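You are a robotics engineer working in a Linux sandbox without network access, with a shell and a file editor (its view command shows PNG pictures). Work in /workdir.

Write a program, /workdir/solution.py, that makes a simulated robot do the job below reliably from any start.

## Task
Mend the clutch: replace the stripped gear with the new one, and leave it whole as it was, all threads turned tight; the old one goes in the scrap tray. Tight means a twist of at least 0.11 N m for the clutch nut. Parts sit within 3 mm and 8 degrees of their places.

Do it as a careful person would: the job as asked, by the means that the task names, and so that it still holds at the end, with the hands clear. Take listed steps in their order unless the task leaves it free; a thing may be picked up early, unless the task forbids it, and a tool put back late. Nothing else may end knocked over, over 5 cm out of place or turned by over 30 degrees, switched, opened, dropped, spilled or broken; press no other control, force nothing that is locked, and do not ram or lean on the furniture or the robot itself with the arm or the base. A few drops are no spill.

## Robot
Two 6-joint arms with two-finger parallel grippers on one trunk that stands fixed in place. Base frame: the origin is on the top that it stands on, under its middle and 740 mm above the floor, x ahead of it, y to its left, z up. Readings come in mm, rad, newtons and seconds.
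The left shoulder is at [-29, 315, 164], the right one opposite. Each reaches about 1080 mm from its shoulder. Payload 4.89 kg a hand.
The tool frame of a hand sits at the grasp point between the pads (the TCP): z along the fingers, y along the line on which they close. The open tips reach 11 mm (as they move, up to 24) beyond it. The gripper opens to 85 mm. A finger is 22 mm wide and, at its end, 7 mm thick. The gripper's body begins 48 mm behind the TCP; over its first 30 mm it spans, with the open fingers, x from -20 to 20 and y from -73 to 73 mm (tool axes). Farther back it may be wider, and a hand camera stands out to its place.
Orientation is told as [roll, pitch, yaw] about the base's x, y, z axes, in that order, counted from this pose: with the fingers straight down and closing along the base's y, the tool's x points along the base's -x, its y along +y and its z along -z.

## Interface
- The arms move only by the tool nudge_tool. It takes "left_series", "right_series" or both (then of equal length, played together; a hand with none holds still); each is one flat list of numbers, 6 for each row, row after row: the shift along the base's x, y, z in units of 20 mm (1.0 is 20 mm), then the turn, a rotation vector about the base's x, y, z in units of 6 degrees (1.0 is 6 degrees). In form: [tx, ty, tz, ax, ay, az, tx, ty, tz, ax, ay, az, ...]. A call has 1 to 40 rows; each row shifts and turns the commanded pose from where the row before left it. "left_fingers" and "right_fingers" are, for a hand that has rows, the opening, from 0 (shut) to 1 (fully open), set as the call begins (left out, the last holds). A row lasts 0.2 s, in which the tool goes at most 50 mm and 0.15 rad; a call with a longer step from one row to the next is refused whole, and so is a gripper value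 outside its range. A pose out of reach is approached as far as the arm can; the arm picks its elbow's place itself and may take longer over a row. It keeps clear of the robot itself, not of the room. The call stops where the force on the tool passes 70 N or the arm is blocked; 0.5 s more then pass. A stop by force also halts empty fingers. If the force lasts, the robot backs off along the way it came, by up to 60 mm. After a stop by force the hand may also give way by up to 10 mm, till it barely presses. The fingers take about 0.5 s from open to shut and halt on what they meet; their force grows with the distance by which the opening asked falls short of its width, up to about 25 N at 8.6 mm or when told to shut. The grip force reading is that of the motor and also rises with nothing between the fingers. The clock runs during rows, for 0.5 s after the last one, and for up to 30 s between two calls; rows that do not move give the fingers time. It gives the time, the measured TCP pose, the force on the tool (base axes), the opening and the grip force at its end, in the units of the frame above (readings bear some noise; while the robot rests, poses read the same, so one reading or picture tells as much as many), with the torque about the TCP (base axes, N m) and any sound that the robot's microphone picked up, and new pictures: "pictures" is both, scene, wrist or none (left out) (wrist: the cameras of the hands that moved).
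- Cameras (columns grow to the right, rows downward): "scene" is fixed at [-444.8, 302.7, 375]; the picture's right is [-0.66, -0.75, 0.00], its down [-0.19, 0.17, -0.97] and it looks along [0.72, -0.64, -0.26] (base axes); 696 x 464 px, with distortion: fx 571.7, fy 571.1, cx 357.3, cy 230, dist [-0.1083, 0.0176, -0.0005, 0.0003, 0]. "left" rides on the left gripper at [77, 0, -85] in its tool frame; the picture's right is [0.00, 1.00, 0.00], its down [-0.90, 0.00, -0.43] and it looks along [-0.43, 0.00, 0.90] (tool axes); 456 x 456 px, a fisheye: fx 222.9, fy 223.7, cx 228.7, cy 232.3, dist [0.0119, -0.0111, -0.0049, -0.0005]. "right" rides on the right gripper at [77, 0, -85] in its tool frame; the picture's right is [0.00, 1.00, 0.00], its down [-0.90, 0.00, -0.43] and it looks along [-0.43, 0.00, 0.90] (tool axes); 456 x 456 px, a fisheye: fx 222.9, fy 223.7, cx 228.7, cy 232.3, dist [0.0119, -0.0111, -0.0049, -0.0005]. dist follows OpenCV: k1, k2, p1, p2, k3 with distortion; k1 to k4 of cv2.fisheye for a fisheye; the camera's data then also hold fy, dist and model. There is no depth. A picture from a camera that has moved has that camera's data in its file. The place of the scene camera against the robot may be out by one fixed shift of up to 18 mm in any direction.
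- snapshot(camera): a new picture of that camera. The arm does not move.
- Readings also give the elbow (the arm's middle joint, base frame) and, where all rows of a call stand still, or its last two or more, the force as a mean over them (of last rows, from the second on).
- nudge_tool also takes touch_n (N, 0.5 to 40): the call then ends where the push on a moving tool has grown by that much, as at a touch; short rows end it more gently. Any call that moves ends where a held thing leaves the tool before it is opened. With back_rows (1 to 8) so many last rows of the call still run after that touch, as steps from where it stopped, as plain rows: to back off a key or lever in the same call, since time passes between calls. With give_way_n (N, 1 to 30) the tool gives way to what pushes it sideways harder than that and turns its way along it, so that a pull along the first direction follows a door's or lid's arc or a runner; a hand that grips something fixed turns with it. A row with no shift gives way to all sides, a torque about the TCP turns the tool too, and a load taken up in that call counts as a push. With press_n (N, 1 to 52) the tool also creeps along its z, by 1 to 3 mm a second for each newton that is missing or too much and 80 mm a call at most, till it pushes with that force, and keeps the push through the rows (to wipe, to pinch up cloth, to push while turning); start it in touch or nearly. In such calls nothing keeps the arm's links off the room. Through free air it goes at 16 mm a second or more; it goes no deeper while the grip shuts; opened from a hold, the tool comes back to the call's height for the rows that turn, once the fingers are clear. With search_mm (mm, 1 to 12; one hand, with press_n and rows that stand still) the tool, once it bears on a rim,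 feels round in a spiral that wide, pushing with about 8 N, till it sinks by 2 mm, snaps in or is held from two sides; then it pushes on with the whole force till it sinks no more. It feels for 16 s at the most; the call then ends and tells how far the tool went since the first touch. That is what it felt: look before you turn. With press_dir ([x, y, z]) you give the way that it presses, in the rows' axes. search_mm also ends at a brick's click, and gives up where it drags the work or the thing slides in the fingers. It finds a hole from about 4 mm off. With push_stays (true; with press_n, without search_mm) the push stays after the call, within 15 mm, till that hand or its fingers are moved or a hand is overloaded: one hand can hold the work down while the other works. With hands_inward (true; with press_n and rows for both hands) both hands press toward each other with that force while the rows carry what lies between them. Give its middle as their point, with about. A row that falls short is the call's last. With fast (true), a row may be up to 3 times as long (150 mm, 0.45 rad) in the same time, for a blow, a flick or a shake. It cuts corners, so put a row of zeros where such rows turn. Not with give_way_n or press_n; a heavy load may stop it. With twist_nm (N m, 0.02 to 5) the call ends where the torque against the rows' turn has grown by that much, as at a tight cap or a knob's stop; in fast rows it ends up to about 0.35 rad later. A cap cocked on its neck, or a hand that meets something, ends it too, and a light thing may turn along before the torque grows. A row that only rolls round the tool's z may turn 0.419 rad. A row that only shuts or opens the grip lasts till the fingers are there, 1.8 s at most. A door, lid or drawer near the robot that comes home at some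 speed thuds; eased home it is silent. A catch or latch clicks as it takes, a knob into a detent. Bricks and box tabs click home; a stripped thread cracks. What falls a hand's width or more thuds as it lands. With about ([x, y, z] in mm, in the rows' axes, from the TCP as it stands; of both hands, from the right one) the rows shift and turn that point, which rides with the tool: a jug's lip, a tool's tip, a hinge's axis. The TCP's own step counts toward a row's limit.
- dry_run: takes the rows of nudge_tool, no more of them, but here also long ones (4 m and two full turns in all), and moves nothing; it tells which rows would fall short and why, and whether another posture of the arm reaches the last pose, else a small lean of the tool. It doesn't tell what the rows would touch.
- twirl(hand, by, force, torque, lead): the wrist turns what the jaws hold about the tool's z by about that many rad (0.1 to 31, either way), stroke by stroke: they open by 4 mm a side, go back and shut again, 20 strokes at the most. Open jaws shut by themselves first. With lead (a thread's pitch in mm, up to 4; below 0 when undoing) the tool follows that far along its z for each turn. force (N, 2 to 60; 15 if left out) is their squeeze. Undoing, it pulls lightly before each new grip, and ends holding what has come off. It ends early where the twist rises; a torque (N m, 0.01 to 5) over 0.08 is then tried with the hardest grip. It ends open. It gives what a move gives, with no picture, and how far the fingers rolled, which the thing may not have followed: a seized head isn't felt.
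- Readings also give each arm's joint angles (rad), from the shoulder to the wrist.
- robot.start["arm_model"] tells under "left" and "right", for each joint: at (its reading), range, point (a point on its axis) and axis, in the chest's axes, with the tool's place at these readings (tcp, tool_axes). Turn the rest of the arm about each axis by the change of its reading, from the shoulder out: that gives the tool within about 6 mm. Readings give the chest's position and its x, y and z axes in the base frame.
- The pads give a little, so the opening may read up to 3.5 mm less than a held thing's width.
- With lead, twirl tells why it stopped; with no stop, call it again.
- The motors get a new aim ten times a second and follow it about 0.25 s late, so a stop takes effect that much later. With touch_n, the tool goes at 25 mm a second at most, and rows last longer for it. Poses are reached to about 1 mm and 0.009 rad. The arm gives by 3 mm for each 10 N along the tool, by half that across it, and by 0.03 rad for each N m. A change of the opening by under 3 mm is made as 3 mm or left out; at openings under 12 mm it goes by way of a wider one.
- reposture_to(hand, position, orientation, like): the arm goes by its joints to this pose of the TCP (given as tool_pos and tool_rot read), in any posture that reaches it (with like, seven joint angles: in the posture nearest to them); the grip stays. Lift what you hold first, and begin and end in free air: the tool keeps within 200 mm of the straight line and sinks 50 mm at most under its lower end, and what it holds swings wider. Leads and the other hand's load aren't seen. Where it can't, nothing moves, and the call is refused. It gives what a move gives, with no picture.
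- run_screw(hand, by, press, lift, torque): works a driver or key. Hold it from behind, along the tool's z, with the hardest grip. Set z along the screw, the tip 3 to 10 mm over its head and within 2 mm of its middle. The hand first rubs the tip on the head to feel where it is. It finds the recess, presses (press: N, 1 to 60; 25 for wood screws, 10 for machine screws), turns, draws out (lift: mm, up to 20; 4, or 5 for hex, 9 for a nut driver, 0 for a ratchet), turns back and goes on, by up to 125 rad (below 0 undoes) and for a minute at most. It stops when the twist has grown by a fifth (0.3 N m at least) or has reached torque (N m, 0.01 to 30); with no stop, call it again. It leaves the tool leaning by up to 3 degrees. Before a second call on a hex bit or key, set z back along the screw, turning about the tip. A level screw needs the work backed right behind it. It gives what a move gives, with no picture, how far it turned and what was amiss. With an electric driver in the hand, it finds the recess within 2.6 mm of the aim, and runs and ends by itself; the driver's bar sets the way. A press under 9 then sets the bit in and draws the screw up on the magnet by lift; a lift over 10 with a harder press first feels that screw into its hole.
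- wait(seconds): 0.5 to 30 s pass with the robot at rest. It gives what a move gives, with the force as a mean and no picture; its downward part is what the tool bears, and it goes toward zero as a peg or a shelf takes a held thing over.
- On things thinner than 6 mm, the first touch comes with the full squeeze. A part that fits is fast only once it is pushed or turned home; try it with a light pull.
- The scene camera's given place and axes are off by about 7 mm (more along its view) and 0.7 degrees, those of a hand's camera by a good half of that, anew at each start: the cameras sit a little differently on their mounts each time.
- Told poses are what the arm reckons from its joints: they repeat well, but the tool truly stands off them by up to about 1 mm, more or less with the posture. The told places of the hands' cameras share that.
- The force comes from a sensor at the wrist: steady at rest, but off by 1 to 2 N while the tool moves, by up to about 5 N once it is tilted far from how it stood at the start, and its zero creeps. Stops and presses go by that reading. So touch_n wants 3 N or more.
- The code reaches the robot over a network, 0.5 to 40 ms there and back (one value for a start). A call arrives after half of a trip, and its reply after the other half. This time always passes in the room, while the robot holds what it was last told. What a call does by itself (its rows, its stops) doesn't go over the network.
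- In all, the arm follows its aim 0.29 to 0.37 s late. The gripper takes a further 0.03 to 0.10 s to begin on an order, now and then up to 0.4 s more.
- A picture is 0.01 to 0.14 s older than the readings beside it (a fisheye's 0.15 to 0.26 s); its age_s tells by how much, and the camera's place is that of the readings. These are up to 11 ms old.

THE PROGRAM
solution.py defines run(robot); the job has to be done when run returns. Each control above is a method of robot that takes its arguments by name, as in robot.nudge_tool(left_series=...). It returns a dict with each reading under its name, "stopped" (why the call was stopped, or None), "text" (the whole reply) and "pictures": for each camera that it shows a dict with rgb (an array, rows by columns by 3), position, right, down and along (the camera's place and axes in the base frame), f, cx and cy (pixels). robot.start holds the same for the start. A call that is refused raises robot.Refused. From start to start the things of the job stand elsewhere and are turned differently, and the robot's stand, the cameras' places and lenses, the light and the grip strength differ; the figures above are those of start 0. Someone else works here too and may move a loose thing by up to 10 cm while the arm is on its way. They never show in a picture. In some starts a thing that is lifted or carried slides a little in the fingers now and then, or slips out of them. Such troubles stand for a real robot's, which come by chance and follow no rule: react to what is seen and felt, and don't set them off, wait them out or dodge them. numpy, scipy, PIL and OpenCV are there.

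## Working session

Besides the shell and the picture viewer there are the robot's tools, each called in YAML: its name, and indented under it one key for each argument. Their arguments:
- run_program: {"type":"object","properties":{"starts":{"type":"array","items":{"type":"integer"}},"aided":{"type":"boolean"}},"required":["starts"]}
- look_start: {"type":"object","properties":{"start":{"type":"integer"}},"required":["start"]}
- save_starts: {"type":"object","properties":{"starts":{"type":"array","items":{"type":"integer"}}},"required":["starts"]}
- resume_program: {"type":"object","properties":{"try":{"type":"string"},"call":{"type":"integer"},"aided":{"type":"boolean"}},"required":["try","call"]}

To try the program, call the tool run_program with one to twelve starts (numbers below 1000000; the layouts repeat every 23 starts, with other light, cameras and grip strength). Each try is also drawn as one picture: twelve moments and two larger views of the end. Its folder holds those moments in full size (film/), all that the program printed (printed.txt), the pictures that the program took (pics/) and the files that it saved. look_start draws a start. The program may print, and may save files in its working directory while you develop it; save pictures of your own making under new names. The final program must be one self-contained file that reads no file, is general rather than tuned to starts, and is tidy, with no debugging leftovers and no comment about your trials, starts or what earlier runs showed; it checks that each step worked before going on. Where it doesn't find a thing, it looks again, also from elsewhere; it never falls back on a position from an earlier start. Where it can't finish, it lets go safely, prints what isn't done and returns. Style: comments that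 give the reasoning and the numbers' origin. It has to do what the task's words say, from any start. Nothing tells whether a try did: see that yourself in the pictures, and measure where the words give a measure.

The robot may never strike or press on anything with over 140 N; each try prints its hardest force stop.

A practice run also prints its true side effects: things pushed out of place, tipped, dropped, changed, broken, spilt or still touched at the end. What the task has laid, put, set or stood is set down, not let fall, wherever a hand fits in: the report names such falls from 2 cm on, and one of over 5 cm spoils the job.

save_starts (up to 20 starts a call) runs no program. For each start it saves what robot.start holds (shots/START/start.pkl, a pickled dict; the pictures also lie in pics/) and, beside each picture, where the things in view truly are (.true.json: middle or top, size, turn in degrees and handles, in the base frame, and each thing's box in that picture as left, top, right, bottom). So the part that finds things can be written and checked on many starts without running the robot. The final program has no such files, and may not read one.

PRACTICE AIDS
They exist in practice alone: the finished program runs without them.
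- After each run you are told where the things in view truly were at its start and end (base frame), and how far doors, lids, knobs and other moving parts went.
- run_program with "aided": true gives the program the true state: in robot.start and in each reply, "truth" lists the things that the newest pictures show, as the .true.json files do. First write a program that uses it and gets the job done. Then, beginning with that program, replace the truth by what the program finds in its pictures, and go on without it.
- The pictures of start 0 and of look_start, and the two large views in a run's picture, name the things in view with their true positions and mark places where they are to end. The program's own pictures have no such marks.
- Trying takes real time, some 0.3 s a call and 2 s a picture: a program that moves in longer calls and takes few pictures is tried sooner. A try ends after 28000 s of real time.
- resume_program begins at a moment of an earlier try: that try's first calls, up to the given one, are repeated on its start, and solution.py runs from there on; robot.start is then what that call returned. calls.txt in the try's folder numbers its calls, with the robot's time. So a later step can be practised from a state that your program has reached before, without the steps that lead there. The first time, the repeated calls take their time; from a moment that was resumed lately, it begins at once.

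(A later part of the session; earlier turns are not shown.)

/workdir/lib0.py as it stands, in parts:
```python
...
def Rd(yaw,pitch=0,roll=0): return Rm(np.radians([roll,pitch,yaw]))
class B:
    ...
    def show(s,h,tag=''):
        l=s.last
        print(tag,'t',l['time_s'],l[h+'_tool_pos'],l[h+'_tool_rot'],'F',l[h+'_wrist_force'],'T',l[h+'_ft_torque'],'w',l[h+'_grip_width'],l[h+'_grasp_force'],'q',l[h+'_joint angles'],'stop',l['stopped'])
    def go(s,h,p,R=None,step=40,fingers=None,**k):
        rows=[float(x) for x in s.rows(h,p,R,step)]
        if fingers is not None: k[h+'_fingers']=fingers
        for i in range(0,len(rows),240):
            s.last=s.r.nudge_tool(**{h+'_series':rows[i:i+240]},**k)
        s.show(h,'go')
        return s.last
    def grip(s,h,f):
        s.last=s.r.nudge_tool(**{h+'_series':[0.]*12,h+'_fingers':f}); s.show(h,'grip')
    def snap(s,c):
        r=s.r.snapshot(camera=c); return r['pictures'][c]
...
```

run_program:
  starts: [0]
  aided: true

```text
start 0: the program ran to its end; ended at 18 s after 24 calls; force stops 0; side effects: none; picture: runs/003_start0/film.png
truly, at the start (base frame, mm): drive unit middle [109.0, -219.0, 51.0], turned -76.0 degrees; new gear middle [155.0, -342.0, 17.0], turned -84.0 degrees; pressure plate middle [109.0, -221.0, 71.0], turned -76.0 degrees; clutch spring middle [109.0, -221.0, 85.0], turned -76.0 degrees; clutch nut middle [109.0, -221.0, 98.0], turned -76.0 degrees; stripped gear middle [109.0, -221.0, 62.0], turned -76.0 degrees; scrap tray top [200.0, -25.0, 4.0], turned -90.0 degrees; leaflet middle [382.0, -156.0, 133.0], turned -87.0 degrees; scrap tray middle [200.0, -25.0, 11.0], turned -90.0 degrees
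truly, at the end (base frame, mm): drive unit middle [109.0, -219.0, 51.0], turned -76.0 degrees; new gear middle [155.0, -342.0, 17.0], turned -84.0 degrees; pressure plate middle [109.0, -221.0, 71.0], turned -76.0 degrees; clutch spring middle [109.0, -221.0, 85.0], turned -76.0 degrees; clutch nut middle [109.0, -221.0, 98.0], turned -76.0 degrees; stripped gear middle [109.0, -221.0, 62.0], turned -76.0 degrees; scrap tray top [200.0, -25.0, 4.0], turned -90.0 degrees; gear stand middle [155.0, -342.0, 9.0], turned -84.0 degrees; scrap tray middle [200.0, -25.0, 11.0], turned -90.0 degrees; leaflet middle [382.0, -156.0, 133.0], turned -87.0 degrees
 [-0.01, 0.18, 0.01] w 85.3 0.0 q [1.122, 0.262, 0.0, 1.316, 1.576, 1.573, 1.124] stop None
go t 6.5 [250.5, -159.7, 230.8] [-0.005, -0.606, 0.003] F [-1.0, -0.3, 0.5] T [0.03, -0.11, 0.05] w 85.3 0.2 q [1.248, 0.269, 0.0, 1.738, 2.227, 2.14, 1.185] stop None
go t 7.8 [260.1, -60.3, 229.0] [0.002, -0.613, -0.002] F [-0.5, -0.5, 0.8] T [0.06, -0.04, 0.03] w 85.3 0.0 q [1.164, 0.059, 0.0, 2.012, 2.342, 2.128, 1.084] stop None
go t 9.5 [259.8, -259.4, 230.8] [0.009, -0.613, -0.002] F [-0.8, 0.5, 0.5] T [-0.06, -0.08, -0.04] w 85.3 0.2 q [1.285, 0.494, 0.0, 1.408, 2.091, 2.157, 1.229] stop None
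go t 11.2 [108.8, -221.2, 199.7] [-0.005, -0.004, -0.001] F [0.6, 0.7, 0.4] T [-0.07, 0.09, 0.02] w 85.3 0.1 q [1.285, 0.37, 0.0, 1.508, 1.885, 1.573, 1.285] stop None
go t 12.3 [109.5, -221.0, 130.3] [-0.005, 0.0, 0.0] F [0.6, 0.1, 0.5] T [-0.02, 0.1, 0.0] w 85.3 0.0 q [1.283, 0.433, 0.0, 1.609, 2.046, 1.569, 1.283] stop None
go t 13.5 [159.0, -220.7, 119.9] [0.0, 0.009, -0.002] F [0.3, -0.3, 0.0] T [0.04, 0.03, 0.0] w 85.3 0.0 q [1.206, 0.459, 0.0, 1.597, 2.053, 1.564, 1.206] stop None
go t 14.6 [110.5, -220.8, 129.6] [0.001, -0.007, 0.0] F [0.8, 0.0, 0.2] T [0.03, 0.12, 0.01] w 85.3 0.1 q [1.285, 0.436, 0.0, 1.604, 2.042, 1.578, 1.285] stop None
go t 15.5 [108.2, -221.5, 98.4] [0.0, 0.007, 0.0] F [0.3, 0.2, 0.5] T [-0.02, 0.06, 0.01] w 85.3 0.0 q [1.285, 0.473, 0.0, 1.639, 2.108, 1.566, 1.283] stop None
go t 16.4 [108.7, -220.8, 71.6] [0.002, -0.005, 0.0] F [0.2, 0.5, 0.4] T [-0.07, 0.04, 0.04] w 85.3 0.0 q [1.288, 0.506, 0.0, 1.667, 2.173, 1.576, 1.286] stop None
time_s: 16.4
left_tool_pos: [108.7, -220.8, 71.6]
left_tool_rot: [0.002, -0.005, 0.0]
left_wrist_force: [0.2, 0.5, 0.4]
left_ft_torque: [-0.07, 0.04, 0.04]
left_grip_width: 85.3
left_grasp_force: 0.0
left_joint angles: [1.288, 0.506, 0.0, 1.667, 2.173, 1.576, 1.286]
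left_elbow: [110.9, 220.2, 536.0]
right_tool_pos: [199.9, -850.1, 330.5]
right_tool_rot: [0.004, 0.0, -0.699]
right_wrist_force: [0.5, 0.1, 0.1]
right_ft_torque: [-0.01, 0.06, 0.03]
right_grip_width: 85.3
right_grasp_force: 0.0
right_joint angles: [-1.559, -0.14, 0.0, 1.74, 1.597, 1.569, -0.86]
right_elbow: [65.9, -361.0, 585.2]
left joints allow a turn about the tool's z of: [4.363, -1.745]
chest position: [0.1, 0.1, 164.0]
chest axes: [[1.0, 0.0, 0.0], [0.0, 1.0, 0.0], [0.0, 0.0, 1.0]]
go t 18.0 [109.5, -220.6, 199.9] [0.0, 0.0, 0.0] F [0.3, 0.6, 0.2] T [-0.08, 0.04, 0.01] w 85.3 0.0 q [1.285, 0.372, 0.0, 1.504, 1.876, 1.571, 1.283] stop None
```

```bash
cd /workdir; ls runs/003_start0 runs/003_start0/*/; head -c 5000 runs/003_start0/printed.txt; cat runs/003_start0/calls.txt | cut -c1-200
```

```text
runs/003_start0:
calls.txt
film
film.png
pics
printed.txt
solution.py

runs/003_start0/film/:
00_0s.png
01_0s.png
02_6s.png
03_6s.png
04_6s.png
05_12s.png
06_12s.png
07_16s.png
08_16s.png
09_16s.png
10_18s.png
11_18s.png

runs/003_start0/pics/:
000_left.json
000_left.png
000_right.json
000_right.png
000_scene.json
000_scene.png
005_left.json
005_left.png
008_left.json
008_left.png
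010_left.json
010_left.png
012_left.json
012_left.png
014_left.json
014_left.png
017_left.json
017_left.png
019_left.json
019_left.png
022_left.json
022_left.png
024_left.json
024_left.png
025_scene.json
025_scene.png
/workdir/runs/003_start0 ['.link', 'solution.py', 'printed.txt', 'pics'] ['Refused', '__class__', '__delattr__', '__dict__', '__dir__', '__doc__', '__eq__', '__firstlineno__', '__format__', '__ge__', '__getattr__', '__getattribute__', '__getstate__', '__gt__', '__hash__', '__init__', '__init_subclass__', '__le__', '__lt__', '__module__', '__ne__', '__new__', '__reduce__', '__reduce_ex__', '__repr__', '__setattr__', '__sizeof__', '__static_attributes__', '__str__', '__subclasshook__', '__weakref__', '_answer', '_n', 'start']
[{'name': 'drive unit', 'centre': [109.0, -219.0, 51.0], 'size': [108.0, 52.0, 101.0], 'yaw': -76.0, 'tilt': 0, 'foot_top_z': [0.0, 101.0]}, {'name': 'new gear', 'centre': [155.0, -342.0, 17.0], 'size': [49.0, 49.0, 7.0], 'yaw': -84.0, 'tilt': 0, 'foot_top_z': [13.0, 20.0]}, {'name': 'pressure plate', 'centre': [109.0, -221.0, 71.0], 'size': [36.0, 36.0, 13.0], 'yaw': -76.0, 'tilt': 0, 'foot_top_z': [65.0, 78.0]}, {'name': 'clutch spring', 'centre': [109.0, -221.0, 85.0], 'size': [11.0, 11.0, 14.0], 'yaw': -76.0, 'tilt': 0, 'foot_top_z': [78.0, 92.0]}, {'name': 'clutch nut', 'centre': [109.0, -221.0, 98.0], 'size': [22.0, 22.0, 13.0], 'yaw': -76.0, 'tilt': 0, 'foot_top_z': [92.0, 105.0]}, {'name': 'stripped gear', 'centre': [109.0, -221.0, 62.0], 'size': [49.0, 49.0, 7.0], 'yaw': -76.0, 'tilt': 0, 'foot_top_z': [58.0, 65.0]}, {'name': 'scrap tray', 'top': [200.0, -25.0, 4.0], 'size': [92.0, 92.0], 'yaw': -90.0}, {'name': 'leaflet', 'centre': [382.0, -156.0, 133.0], 'size': [420.0, 193.0, 265.0], 'yaw': -87.0, 'tilt': 0, 'foot_top_z': [0.0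, 265.0]}, {'name': 'scrap tray', 'centre': [200.0, -25.0, 11.0], 'size': [100.0, 100.0, 22.0], 'yaw': -90.0, 'tilt': 0, 'foot_top_z': [0.0, 22.0]}]
{'stopped': None, 'text': 'left hand would fall short: row 1 (row 1: the arm would meet the other arm; short by 109.0 mm and 0.0 rad; no clear posture reaches the last pose from here)', 'left hand would fall short': 'row 1 (row 1: the arm would meet the other arm; short by 109.0 mm and 0.0 rad; no clear posture reaches the last pose from here)', 'truth': [{'name': 'drive unit', 'centre': [109.0, -219.0, 51.0], 'size': [108.0, 52.0, 101.0], 'yaw': -76.0, 'tilt': 0, 'foot_top_z': [0.0, 101.0]}, {'name': 'new gear', 'centre': [155.0, -342.0, 17.0], 'size': [49.0, 49.0, 7.0], 'yaw': -84.0, 'tilt': 0, 'foot_top_z': [13.0, 20.0]}, {'name': 'pressure plate', 'centre': [109.0, -221.0, 71.0], 'size': [36.0, 36.0, 13.0], 'yaw': -76.0, 'tilt': 0, 'foot_top_z': [65.0, 78.0]}, {'name': 'clutch spring', 'centre': [109.0, -221.0, 85.0], 'size': [11.0, 11.0, 14.0], 'yaw': -76.0, 'tilt': 0, 'foot_top_z': [78.0, 92.0]}, {'name': 'clutch nut', 'centre': [109.0, -221.0, 98.0], 'size': [22.0, 22.0, 13.0], 'yaw': -76.0, 'tilt': 0, 'foot_top_z': [92.0, 105.0]}, {'name': 'stripped gear', 'centre': [109.0, -221.0, 62.0], 'size': [49.0, 49.0, 7.0], 'yaw': -76.0, 'tilt': 0, 'foot_top_z': [58.0, 65.0]}, {'name': 'scrap tray', 'top': [200.0, -25.0, 4.0], 'size': [92.0, 92.0], 'yaw': -90.0}, {'name': 'leaflet', 'centre': [382.0, -156.0, 133.0], 'size': [420.0, 193.0, 265.0], 'yaw': -87.0, 'tilt': 0, 'foot_top_z': [0.0, 265.0]}, {'name': 'scrap tray', 'centre': [200.0, -25.0, 11.0], 'size': [100.0, 100.0, 22.0], 'yaw': -90.0, 'tilt': 0, 'foot_top_z': [0.0, 22.0]}], 'pictures': {}}
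{'stopped': None, 'text': 'left hand would fall short: row 2 (row 2: the arm would meet the other arm; short by 210.0 mm and 0.0 rad; no clear posture reaches the last pose from here)', 'left hand would fall short': 'row 2 (row 2: the arm would meet the other arm; short by 210.0 mm and 0.0 rad; no clear posture reaches the last pose from here)', 'truth': [{'name': 'drive unit', 'centre': [109.0, -219.0, 51.0], 'size': [108.0, 52.0, 101.0], 'yaw': -76.0, 'tilt': 0, 'foot_top_z': [0.0, 101.0]}, {'name': 'new gear', 'centre': [155.0, -342.0, 17.0], 'size': [49.0, 49.0, 7.0], 'yaw': -84.0, 'tilt': 0, 'foot_top_z': [13.0, 20.0]}, {'name': 'pressure plate', 'centre': [109.0, -221.0, 71.0], 'size': [36.0, 36.0, 13.0], 'yaw': -76.0, 'tilt': 0, 'foot_top_z': [65.0, 78.0]}, {'name': 'clutch spring', 'centre': [109.0, -221.0, 85.0], 'size': [11.0, 11.0, 14.0], 'yaw': -76.0, 'tilt': 0, 'foot_top_z': [78.0, 92.0]}, {'name': 'clutch nut', 'centre': [109.0, -221.0, 98.0], 'size': [22.0, 22.0, 13.0], 'yaw': -76.0, 'tilt': 0, 'foot_top_z': [92.0, 105.0]}, {'name': 'stripped gear', 'centre': [109.0, -221.0, 62.0], 'size': [49.0, 49.0, 7.0], 'yaw': -76.0, 'tilt': 0, 'foot_top_z': [58.0, 65.0]}, {'name': 'scrap tray', 'top': [200.0, -25.0, 4.0], 'size': [92.0, 92.0], 'yaw': -90.0}, {'name': 'leaflet', 'centre': [382.0, -156.0, 133.0], 'size': [420.0, 193.0, 265.0], 'yaw': -87.0, 'tilt': 0, 'foot_top_z': [0.0, 265.0]}, {'name': 'scrap tray', 'centre': [200.0, -25.0, 11.0], 'size': [100.0, 100.0, 22.0], 'yaw': -90.0, 'tilt': 0, 'foot_top_z': [0.0, 22.0]}], 'pictures': {}}
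go t 2.9 [199.7, -850.5, 330.1] [0.003, 0.002, -0.697] F [0.3, -0.4, -0.1] T [0.05, 0.05, 0.02] w 85.3 0.0 q [-1.1 0.0 s dry_run
2 0.0 s dry_run
3 2.9 s nudge_tool
4 4.8 s nudge_tool
5 4.8 s snapshot
6 6.5 s nudge_tool
7 6.5 s snapshot
8 7.8 s nudge_tool
9 7.8 s snapshot
10 9.5 s nudge_tool
11 9.5 s snapshot
12 11.2 s nudge_tool
13 11.2 s snapshot
14 12.3 s nudge_tool
15 12.4 s snapshot
16 13.5 s nudge_tool
17 13.5 s snapshot
18 14.6 s nudge_tool
19 15.5 s nudge_tool
20 15.5 s snapshot
21 16.4 s nudge_tool
22 16.4 s snapshot
23 16.4 s snapshot
24 18.0 s nudge_tool
```

View /workdir/runs/003_start0/film.png

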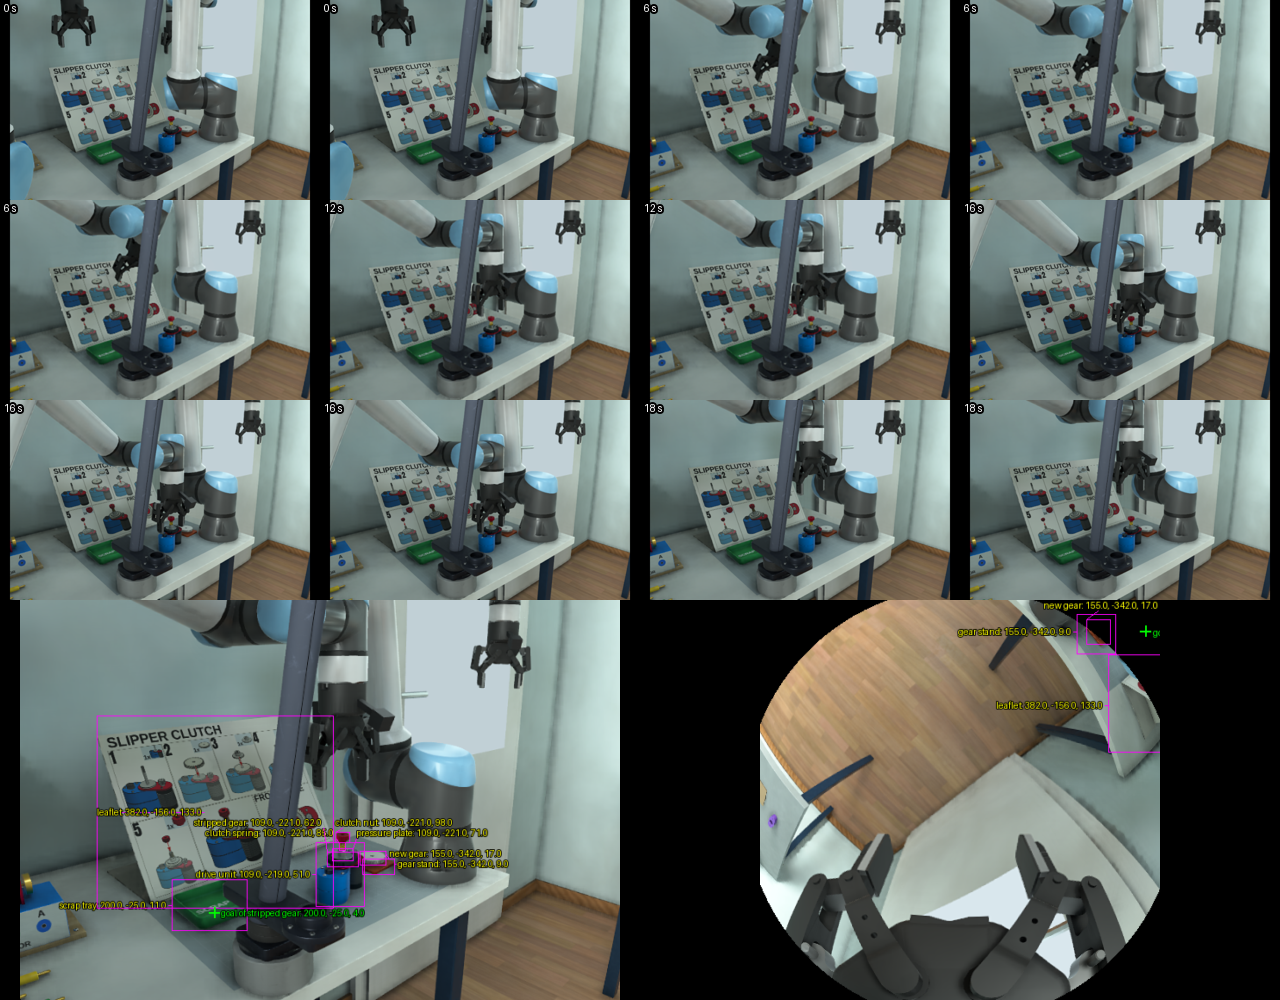

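```bash
cd /workdir; cat > mont.py <<'E'
import sys,cv2,numpy as np,os
# usage: mont.py out cols scale [crop x0,y0,x1,y1|-] [rot 0/1] files...
out,cols,sc,crop,rot=sys.argv[1],int(sys.argv[2]),float(sys.argv[3]),sys.argv[4],int(sys.argv[5])
ims=[]
for f in sys.argv[6:]:
    im=cv2.imread(f)
    if crop!='-':
        x0,y0,x1,y1=map(int,crop.split(',')); im=im[y0:y1,x0:x1]
    if rot: im=im[::-1,::-1]
    im=cv2.resize(im,None,fx=sc,fy=sc,interpolation=cv2.INTER_CUBIC)
    cv2.putText(im,'/'.join(f.split('/')[-3::2])[-28:-4],(4,14),0,0.45,(0,255,255),1)
    ims.append(im)
h=max(i.shape[0] for i in ims); w=max(i.shape[1] for i in ims)
ims=[cv2.copyMakeBorder(i,0,h-i.shape[0],0,w-i.shape[1],0) for i in ims]
while len(ims)%cols: ims.append(ims[0]*0)
cv2.imwrite(out,np.vstack([np.hstack(ims[i:i+cols]) for i in range(0,len(ims),cols)]))
E
P=runs/003_start0/pics; python3 mont.py v/a.jpg 2 2 - 1 $P/005_left.png $P/008_left.png $P/010_left.png $P/012_left.png;  python3 mont.py v/b.jpg 3 2.6 110,100,350,360 1 $P/014_left.png $P/017_left.png $P/019_left.png $P/022_left.png $P/024_left.png
```

```text
(no output)
```

View /workdir/v/a.jpg

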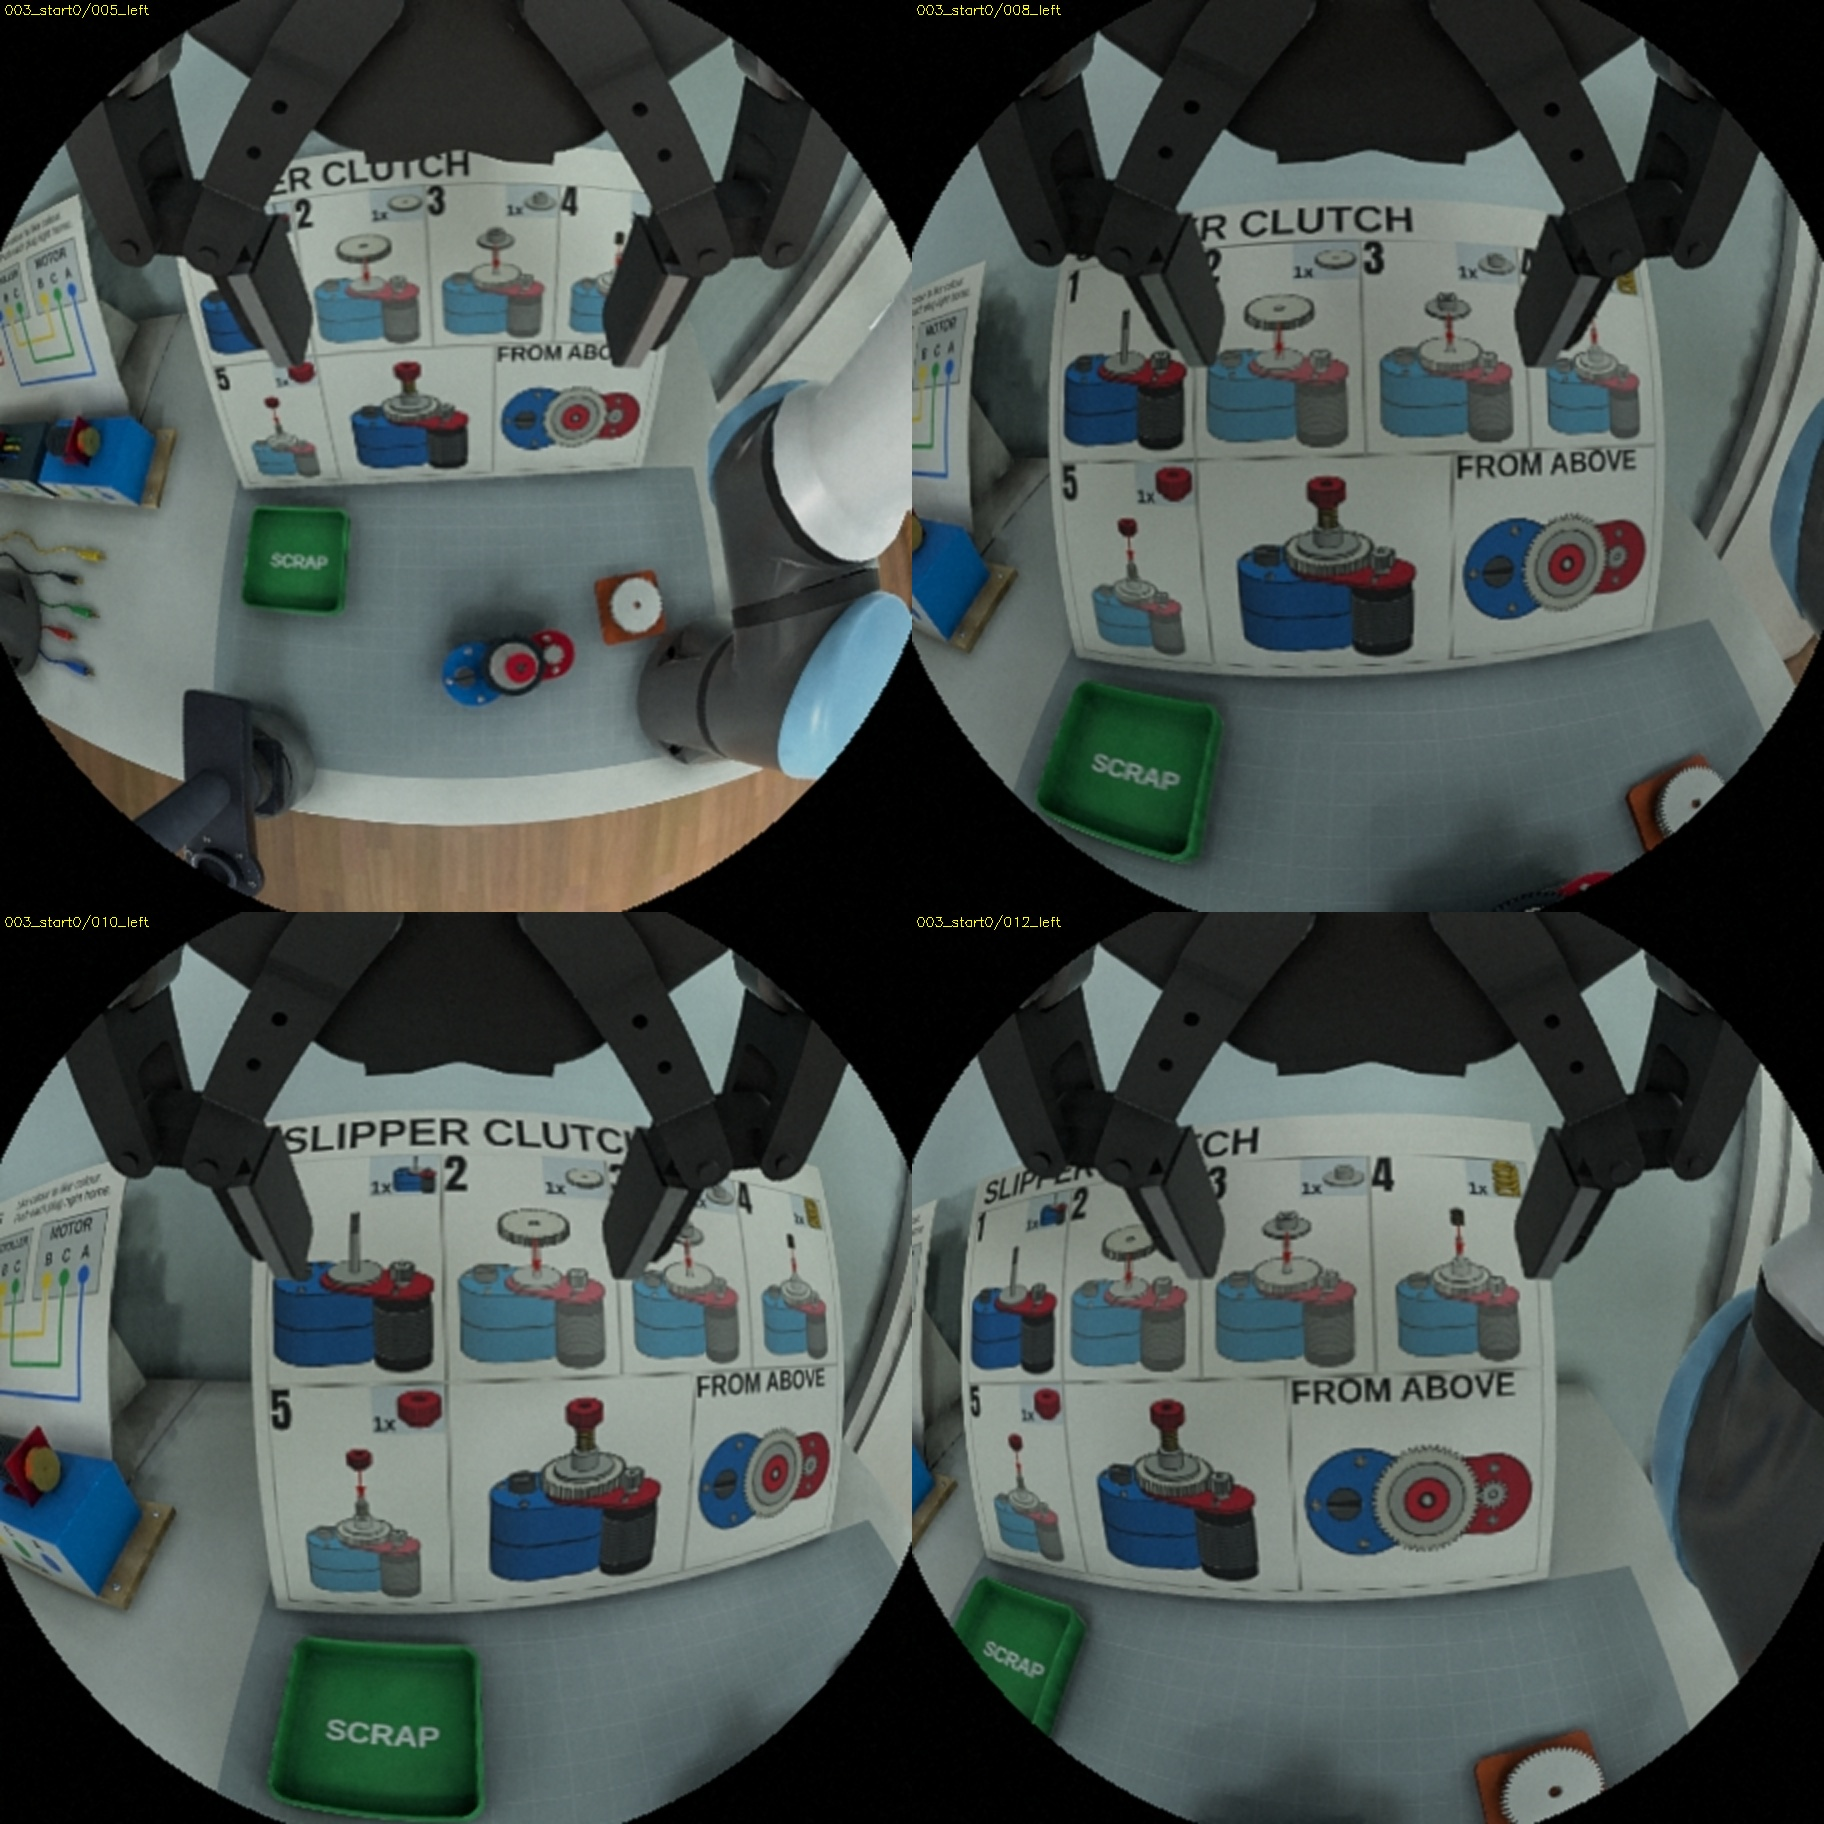

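View /workdir/v/b.jpg

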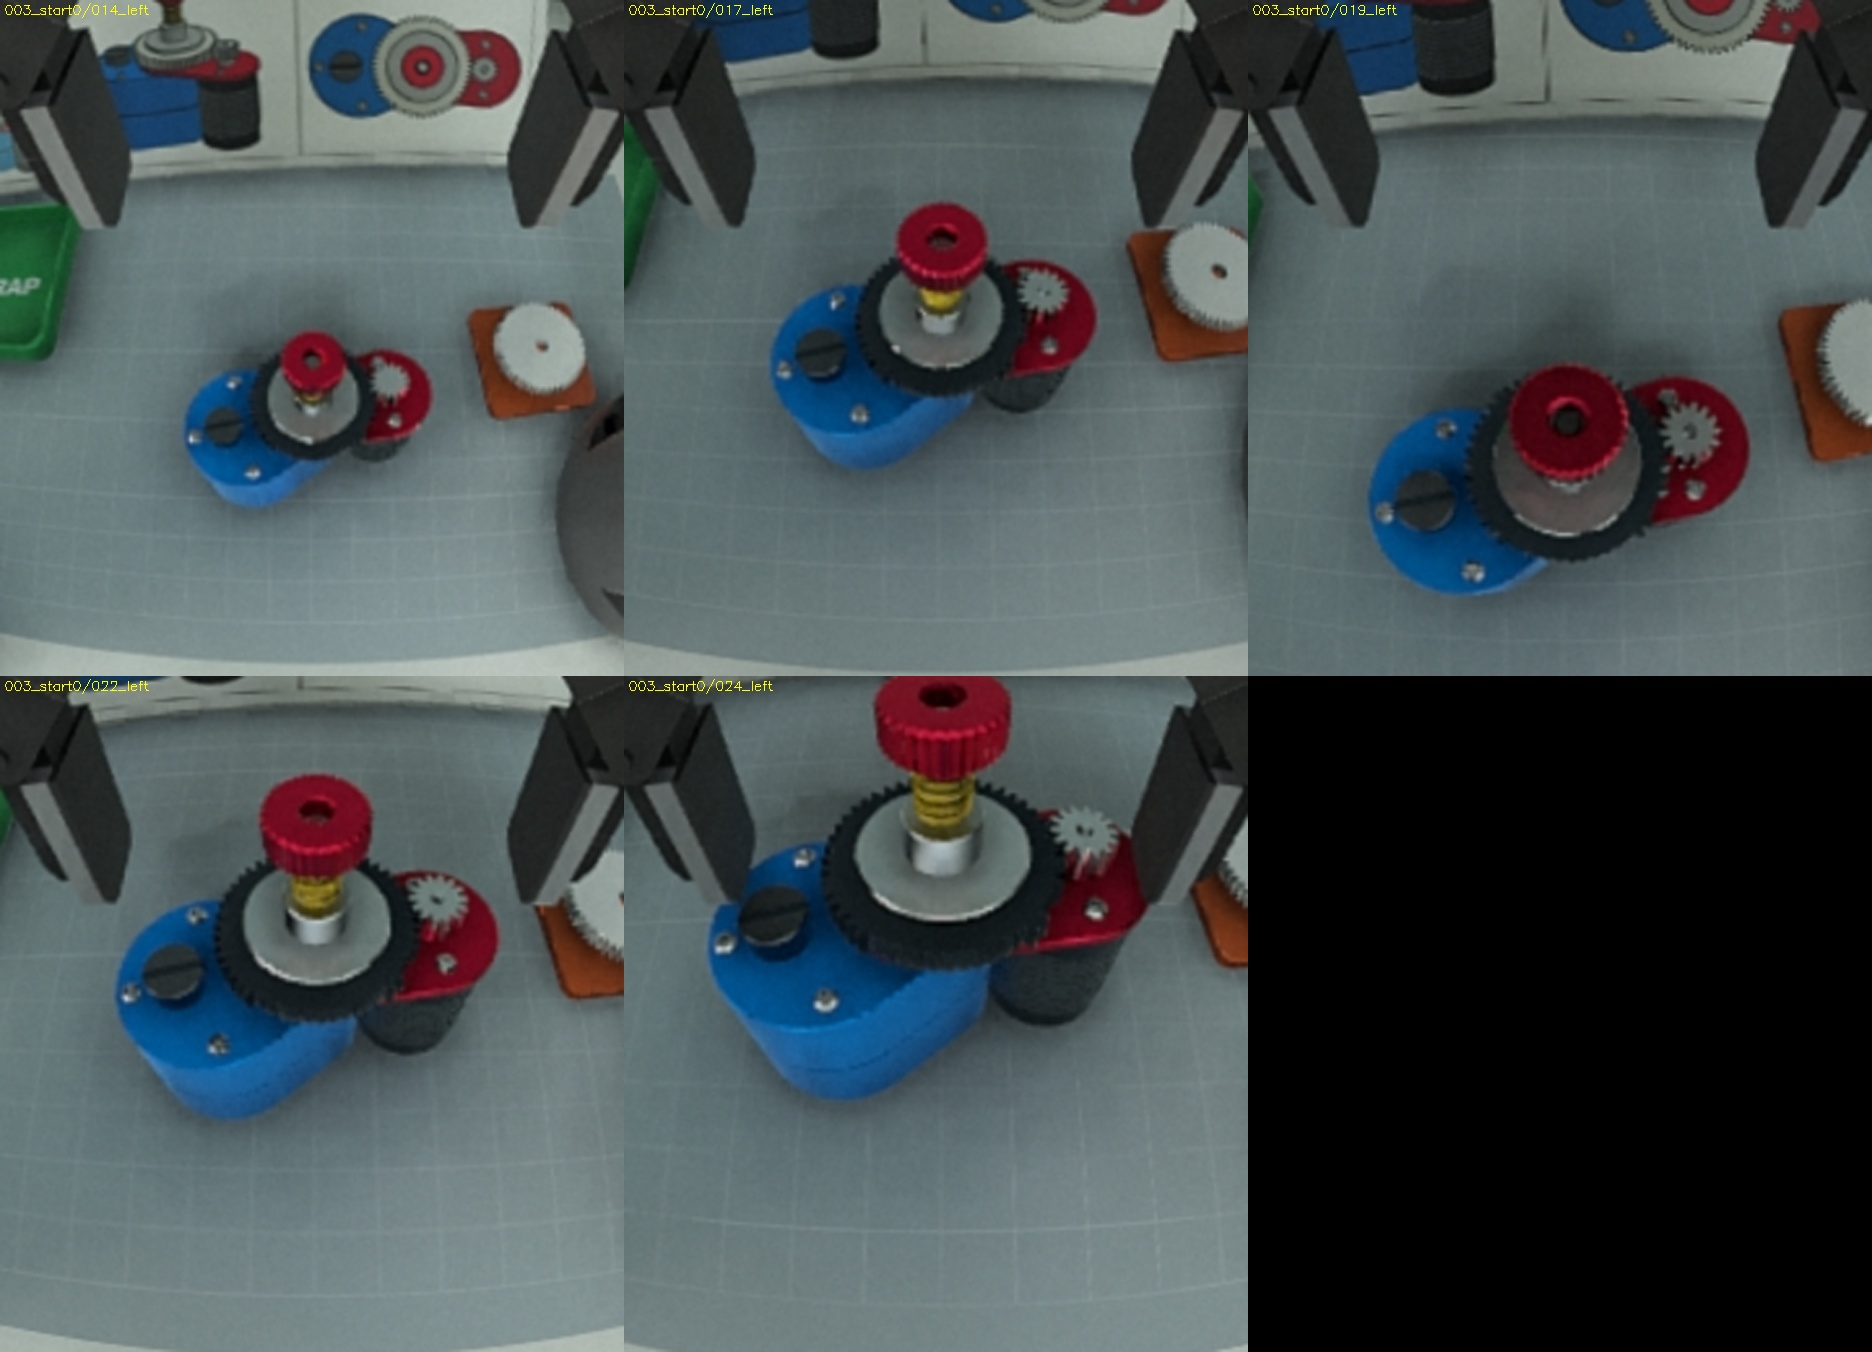

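```bash
cd /workdir; cat > ex.py <<'E'
def tr(r):
    for t in r.get('truth',[]):
        if t['name'] not in('leaflet','scrap tray'): print('    ',t['name'],t['centre'],t['yaw'],t['tilt'],t['foot_top_z'])
def run(robot):
    b=B(robot)
    b.go('right',[200,-850,330],Rd(-40))
    b.go('right',[-130,-780,330],Rd(-100))
    b.go('left',[200,-180,330],Rd(0))
    b.go('left',[109,-221,160],Rd(0),fingers=0.45)
    b.go('left',[109,-221,118],Rd(0),step=10); b.snap('left')
    b.go('left',[109,-221,118],Rd(0))
    b.grip('left',0.2); b.snap('left')
    print(b.last['text'])
    # slow undo
    for i in range(6):
        b.last=robot.nudge_tool(left_series=[0,0,0,0,0,0.5]*2+[0]*18); b.show('left','turn')
    tr(robot.snapshot(camera='left'))
    for i in range(3):
        b.last=robot.twirl(hand='left',by=-6.28,force=20,lead=-1.0); print(b.last['text'])
        tr(robot.snapshot(camera='left'))
E
cat lib0.py ex.py > solution.py
```

```text
(no output)
```

run_program:
  starts: [0]
  aided: true

```text
start 0: the program ran to its end; ended at 123 s after 22 calls; force stops 0; side effects: none; picture: runs/004_start0/film.png
truly, at the start (base frame, mm): drive unit middle [109.0, -219.0, 51.0], turned -76.0 degrees; new gear middle [155.0, -342.0, 17.0], turned -84.0 degrees; pressure plate middle [109.0, -221.0, 71.0], turned -76.0 degrees; clutch spring middle [109.0, -221.0, 85.0], turned -76.0 degrees; clutch nut middle [109.0, -221.0, 98.0], turned -76.0 degrees; stripped gear middle [109.0, -221.0, 62.0], turned -76.0 degrees; scrap tray top [200.0, -25.0, 4.0], turned -90.0 degrees; leaflet middle [382.0, -156.0, 133.0], turned -87.0 degrees; scrap tray middle [200.0, -25.0, 11.0], turned -90.0 degrees
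truly, at the end (base frame, mm): drive unit middle [107.0, -219.0, 51.0], turned -4.0 degrees; new gear middle [155.0, -342.0, 17.0], turned -84.0 degrees; pressure plate middle [109.0, -220.0, 72.0], turned -4.0 degrees; clutch spring middle [109.0, -220.0, 85.0], turned -4.0 degrees; clutch nut middle [109.0, -219.0, 101.0], turned -41.0 degrees; stripped gear middle [109.0, -220.0, 62.0], turned -4.0 degrees; scrap tray top [200.0, -25.0, 4.0], turned -90.0 degrees; gear stand middle [155.0, -342.0, 9.0], turned -84.0 degrees; scrap tray middle [200.0, -25.0, 11.0], turned -90.0 degrees; leaflet middle [382.0, -156.0, 133.0], turned -87.0 degrees
-342.0, 9.0] -84.0 0 [0.0, 17.0]
time_s: 90.1
left_tool_pos: [108.2, -219.0, 119.1]
left_tool_rot: [0.001, 0.007, 0.611]
left_wrist_force: [0.1, 0.1, -0.6]
left_mean force: [0.04, 0.14, -0.51]
left_ft_torque: [-0.01, 0.02, 0.01]
left_grip_width: 32.3
left_grasp_force: 0.0
left_joint angles: [1.283, 0.442, 0.0, 1.627, 2.07, 1.564, 1.892]
left_elbow: [105.0, 244.1, 548.1]
right_tool_pos: [-130.1, -779.7, 329.4]
right_tool_rot: [-0.002, -0.003, -1.738]
right_wrist_force: [0.1, -0.4, -0.5]
right_mean force: [0.15, -0.07, -0.46]
right_ft_torque: [0.08, 0.0, 0.03]
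right_grip_width: 85.3
right_grasp_force: 0.0
right_joint angles: [-2.393, -0.258, 0.0, 1.84, 1.585, 1.571, -0.654]
right_elbow: [144.1, -351.0, 574.9]
chest position: [0.1, 0.1, 164.0]
chest axes: [[1.0, 0.0, 0.0], [0.0, 1.0, 0.0], [0.0, 0.0, 1.0]]
fingers rolled: -6.283
strokes: 3
     drive unit [107.0, -218.0, 51.0] -58.0 0 [0.0, 101.0]
     new gear [155.0, -342.0, 17.0] -84.0 0 [13.0, 20.0]
     pressure plate [108.0, -219.0, 72.0] -58.0 0 [65.0, 78.0]
     clutch spring [108.0, -219.0, 85.0] -58.0 0 [78.0, 92.0]
     clutch nut [108.0, -219.0, 100.0] -40.0 0 [94.0, 107.0]
     stripped gear [108.0, -219.0, 62.0] -58.0 0 [58.0, 65.0]
     gear stand [155.0, -342.0, 9.0] -84.0 0 [0.0, 17.0]
time_s: 123.1
left_tool_pos: [108.0, -219.7, 119.3]
left_tool_rot: [-0.005, 0.014, 0.6]
left_wrist_force: [0.2, 0.7, 0.2]
left_mean force: [0.4, 0.75, -0.06]
left_ft_torque: [-0.1, 0.02, 0.01]
left_grip_width: 32.3
left_grasp_force: 0.1
left_joint angles: [1.281, 0.44, 0.0, 1.632, 2.08, 1.559, 1.881]
left_elbow: [104.9, 244.9, 548.9]
right_tool_pos: [-130.1, -779.7, 329.4]
right_tool_rot: [-0.002, -0.003, -1.738]
right_wrist_force: [0.0, -0.1, -0.3]
right_mean force: [0.08, -0.1, -0.52]
right_ft_torque: [0.04, -0.01, 0.03]
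right_grip_width: 85.3
right_grasp_force: 0.1
right_joint angles: [-2.393, -0.258, 0.0, 1.84, 1.585, 1.571, -0.654]
right_elbow: [144.1, -351.0, 574.9]
chest position: [0.1, 0.1, 164.0]
chest axes: [[1.0, 0.0, 0.0], [0.0, 1.0, 0.0], [0.0, 0.0, 1.0]]
fingers rolled: -6.283
strokes: 3
     drive unit [107.0, -219.0, 51.0] -4.0 0 [0.0, 101.0]
     new gear [155.0, -342.0, 17.0] -84.0 0 [13.0, 20.0]
     pressure plate [109.0, -220.0, 72.0] -4.0 0 [65.0, 78.0]
     clutch spring [109.0, -220.0, 85.0] -4.0 0 [78.0, 92.0]
     clutch nut [109.0, -219.0, 101.0] -41.0 0 [95.0, 108.0]
     stripped gear [109.0, -220.0, 62.0] -4.0 0 [58.0, 65.0]
     gear stand [155.0, -342.0, 9.0] -84.0 0 [0.0, 17.0]
```

```bash
cd /workdir; grep -v -E "^(right_|chest|left_elbow|left_joint)|new gear|gear stand" runs/004_start0/printed.txt | cut -c1-170 | head -70; ls runs/004_start0/pics; P=runs/004_start0/pics; python3 mont.py v/b.jpg 3 2.6 110,100,350,360 1 $(ls $P/*_left.png | tail -6)
```

```text
go t 2.8 [200.0, -850.4, 330.9] [0.0, 0.002, -0.7] F [0.7, 0.4, 0.1] T [-0.05, 0.09, 0.03] w 85.3 0.0 q [-1.555, -0.14, 0.0, 1.742, 1.6, 1.573, -0.857] stop None
go t 5.3 [-130.3, -779.6, 329.5] [0.003, -0.003, -1.74] F [-0.1, 0.5, -0.5] T [-0.05, -0.01, 0.03] w 85.3 0.0 q [-2.395, -0.258, 0.0, 1.838, 1.581, 1.567, -0.654] stop No
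go t 7.2 [200.3, -180.1, 330.0] [0.002, -0.002, 0.0] F [0.4, 1.1, 0.5] T [-0.18, 0.07, 0.01] w 85.3 0.2 q [1.122, 0.262, 0.0, 1.314, 1.574, 1.573, 1.124] stop None
go t 9.0 [108.7, -220.7, 159.8] [0.002, -0.002, 0.002] F [0.4, 0.1, 0.7] T [-0.03, 0.07, 0.02] w 38.8 0.0 q [1.286, 0.405, 0.0, 1.564, 1.969, 1.573, 1.286] stop None
go t 10.7 [109.9, -221.8, 118.2] [-0.005, 0.005, 0.002] F [-0.1, 0.4, 0.2] T [-0.05, -0.01, 0.01] w 38.8 0.0 q [1.281, 0.449, 0.0, 1.621, 2.072, 1.564, 1.283] stop None
go t 11.6 [108.5, -221.1, 118.1] [0.001, 0.0, 0.002] F [0.2, 0.4, 0.5] T [-0.05, 0.04, 0.02] w 38.8 0.0 q [1.285, 0.449, 0.0, 1.62, 2.066, 1.571, 1.286] stop None
grip t 13.1 [108.4, -221.1, 118.2] [0.002, 0.0, -0.007] F [0.4, -0.3, 0.6] T [0.01, 0.05, 0.01] w 21.1 18.9 q [1.285, 0.449, 0.0, 1.62, 2.066, 1.571, 1.279] stop None
time_s: 13.1
left_tool_pos: [108.4, -221.1, 118.2]
left_tool_rot: [0.002, 0.0, -0.007]
left_wrist_force: [0.4, -0.3, 0.6]
left_mean force: [0.31, 0.01, 0.74]
left_ft_torque: [0.01, 0.05, 0.01]
left_grip_width: 21.1
left_grasp_force: 18.9
left joints allow a turn about the tool's z of: [4.189, -1.745]
turn t 14.8 [108.4, -221.1, 118.2] [0.002, 0.0, 0.101] F [0.2, 0.1, 0.1] T [0.02, 0.0, 0.0] w 21.1 18.8 q [1.285, 0.449, 0.0, 1.618, 2.065, 1.571, 1.386] stop None
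turn t 16.5 [108.4, -221.1, 118.2] [0.002, 0.0, 0.208] F [0.5, 0.5, 0.7] T [-0.04, 0.06, -0.01] w 21.1 18.7 q [1.285, 0.449, 0.0, 1.62, 2.066, 1.571, 1.492] stop None
turn t 18.2 [108.4, -221.1, 118.2] [0.0, 0.0, 0.311] F [0.5, 0.7, 0.5] T [-0.11, 0.09, -0.02] w 21.1 19.4 q [1.285, 0.449, 0.0, 1.62, 2.066, 1.571, 1.595] stop None
turn t 19.9 [108.4, -221.1, 118.2] [0.002, 0.0, 0.416] F [0.8, -0.4, 0.2] T [0.06, 0.15, 0.02] w 21.1 19.0 q [1.285, 0.449, 0.0, 1.62, 2.066, 1.571, 1.702] stop None
turn t 21.6 [108.4, -221.0, 118.2] [0.003, 0.0, 0.52] F [0.6, -0.9, 0.5] T [0.13, 0.12, 0.03] w 21.1 18.9 q [1.285, 0.449, 0.0, 1.618, 2.063, 1.571, 1.806] stop None
turn t 23.3 [108.5, -221.0, 118.2] [0.004, 0.0, 0.622] F [0.3, 0.0, 0.5] T [-0.1, 0.1, -0.02] w 21.1 19.5 q [1.285, 0.449, 0.0, 1.618, 2.063, 1.569, 1.904] stop None
     drive unit [108.0, -218.0, 51.0] -65.0 0 [0.0, 101.0]
     pressure plate [109.0, -220.0, 71.0] -65.0 0 [65.0, 78.0]
     clutch spring [109.0, -220.0, 85.0] -65.0 0 [78.0, 92.0]
     clutch nut [109.0, -220.0, 98.0] -41.0 0 [92.0, 105.0]
     stripped gear [109.0, -220.0, 62.0] -65.0 0 [58.0, 65.0]
time_s: 56.3
left_tool_pos: [108.9, -219.4, 118.4]
left_tool_rot: [0.005, 0.003, 0.621]
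left_wrist_force: [0.6, 0.6, 0.5]
left_mean force: [0.39, 0.46, 0.37]
left_ft_torque: [-0.1, 0.09, -0.01]
left_grip_width: 32.3
left_grasp_force: 0.1
fingers rolled: -6.283
strokes: 3
     drive unit [107.0, -218.0, 51.0] -59.0 0 [0.0, 101.0]
     pressure plate [108.0, -220.0, 72.0] -59.0 0 [65.0, 78.0]
     clutch spring [108.0, -220.0, 85.0] -59.0 0 [78.0, 92.0]
     clutch nut [108.0, -220.0, 99.0] -40.0 0 [93.0, 106.0]
     stripped gear [108.0, -220.0, 62.0] -59.0 0 [58.0, 65.0]
time_s: 90.1
left_tool_pos: [108.2, -219.0, 119.1]
left_tool_rot: [0.001, 0.007, 0.611]
left_wrist_force: [0.1, 0.1, -0.6]
left_mean force: [0.04, 0.14, -0.51]
left_ft_torque: [-0.01, 0.02, 0.01]
left_grip_width: 32.3
left_grasp_force: 0.0
fingers rolled: -6.283
strokes: 3
     drive unit [107.0, -218.0, 51.0] -58.0 0 [0.0, 101.0]
     pressure plate [108.0, -219.0, 72.0] -58.0 0 [65.0, 78.0]
     clutch spring [108.0, -219.0, 85.0] -58.0 0 [78.0, 92.0]
     clutch nut [108.0, -219.0, 100.0] -40.0 0 [94.0, 107.0]
     stripped gear [108.0, -219.0, 62.0] -58.0 0 [58.0, 65.0]
time_s: 123.1
left_tool_pos: [108.0, -219.7, 119.3]
left_tool_rot: [-0.005, 0.014, 0.6]
left_wrist_force: [0.2, 0.7, 0.2]
left_mean force: [0.4, 0.75, -0.06]
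left_ft_torque: [-0.1, 0.02, 0.01]
left_grip_width: 32.3
left_grasp_force: 0.1
fingers rolled: -6.283
strokes: 3
     drive unit [107.0, -219.0, 51.0] -4.0 0 [0.0, 101.0]
     pressure plate [109.0, -220.0, 72.0] -4.0 0 [65.0, 78.0]
     clutch spring [109.0, -220.0, 85.0] -4.0 0 [78.0, 92.0]
000_left.json
000_left.png
000_right.json
000_right.png
000_scene.json
000_scene.png
008_left.json
008_left.png
011_left.json
011_left.png
020_left.json
020_left.png
023_left.json
023_left.png
026_left.json
026_left.png
029_left.json
029_left.png
```

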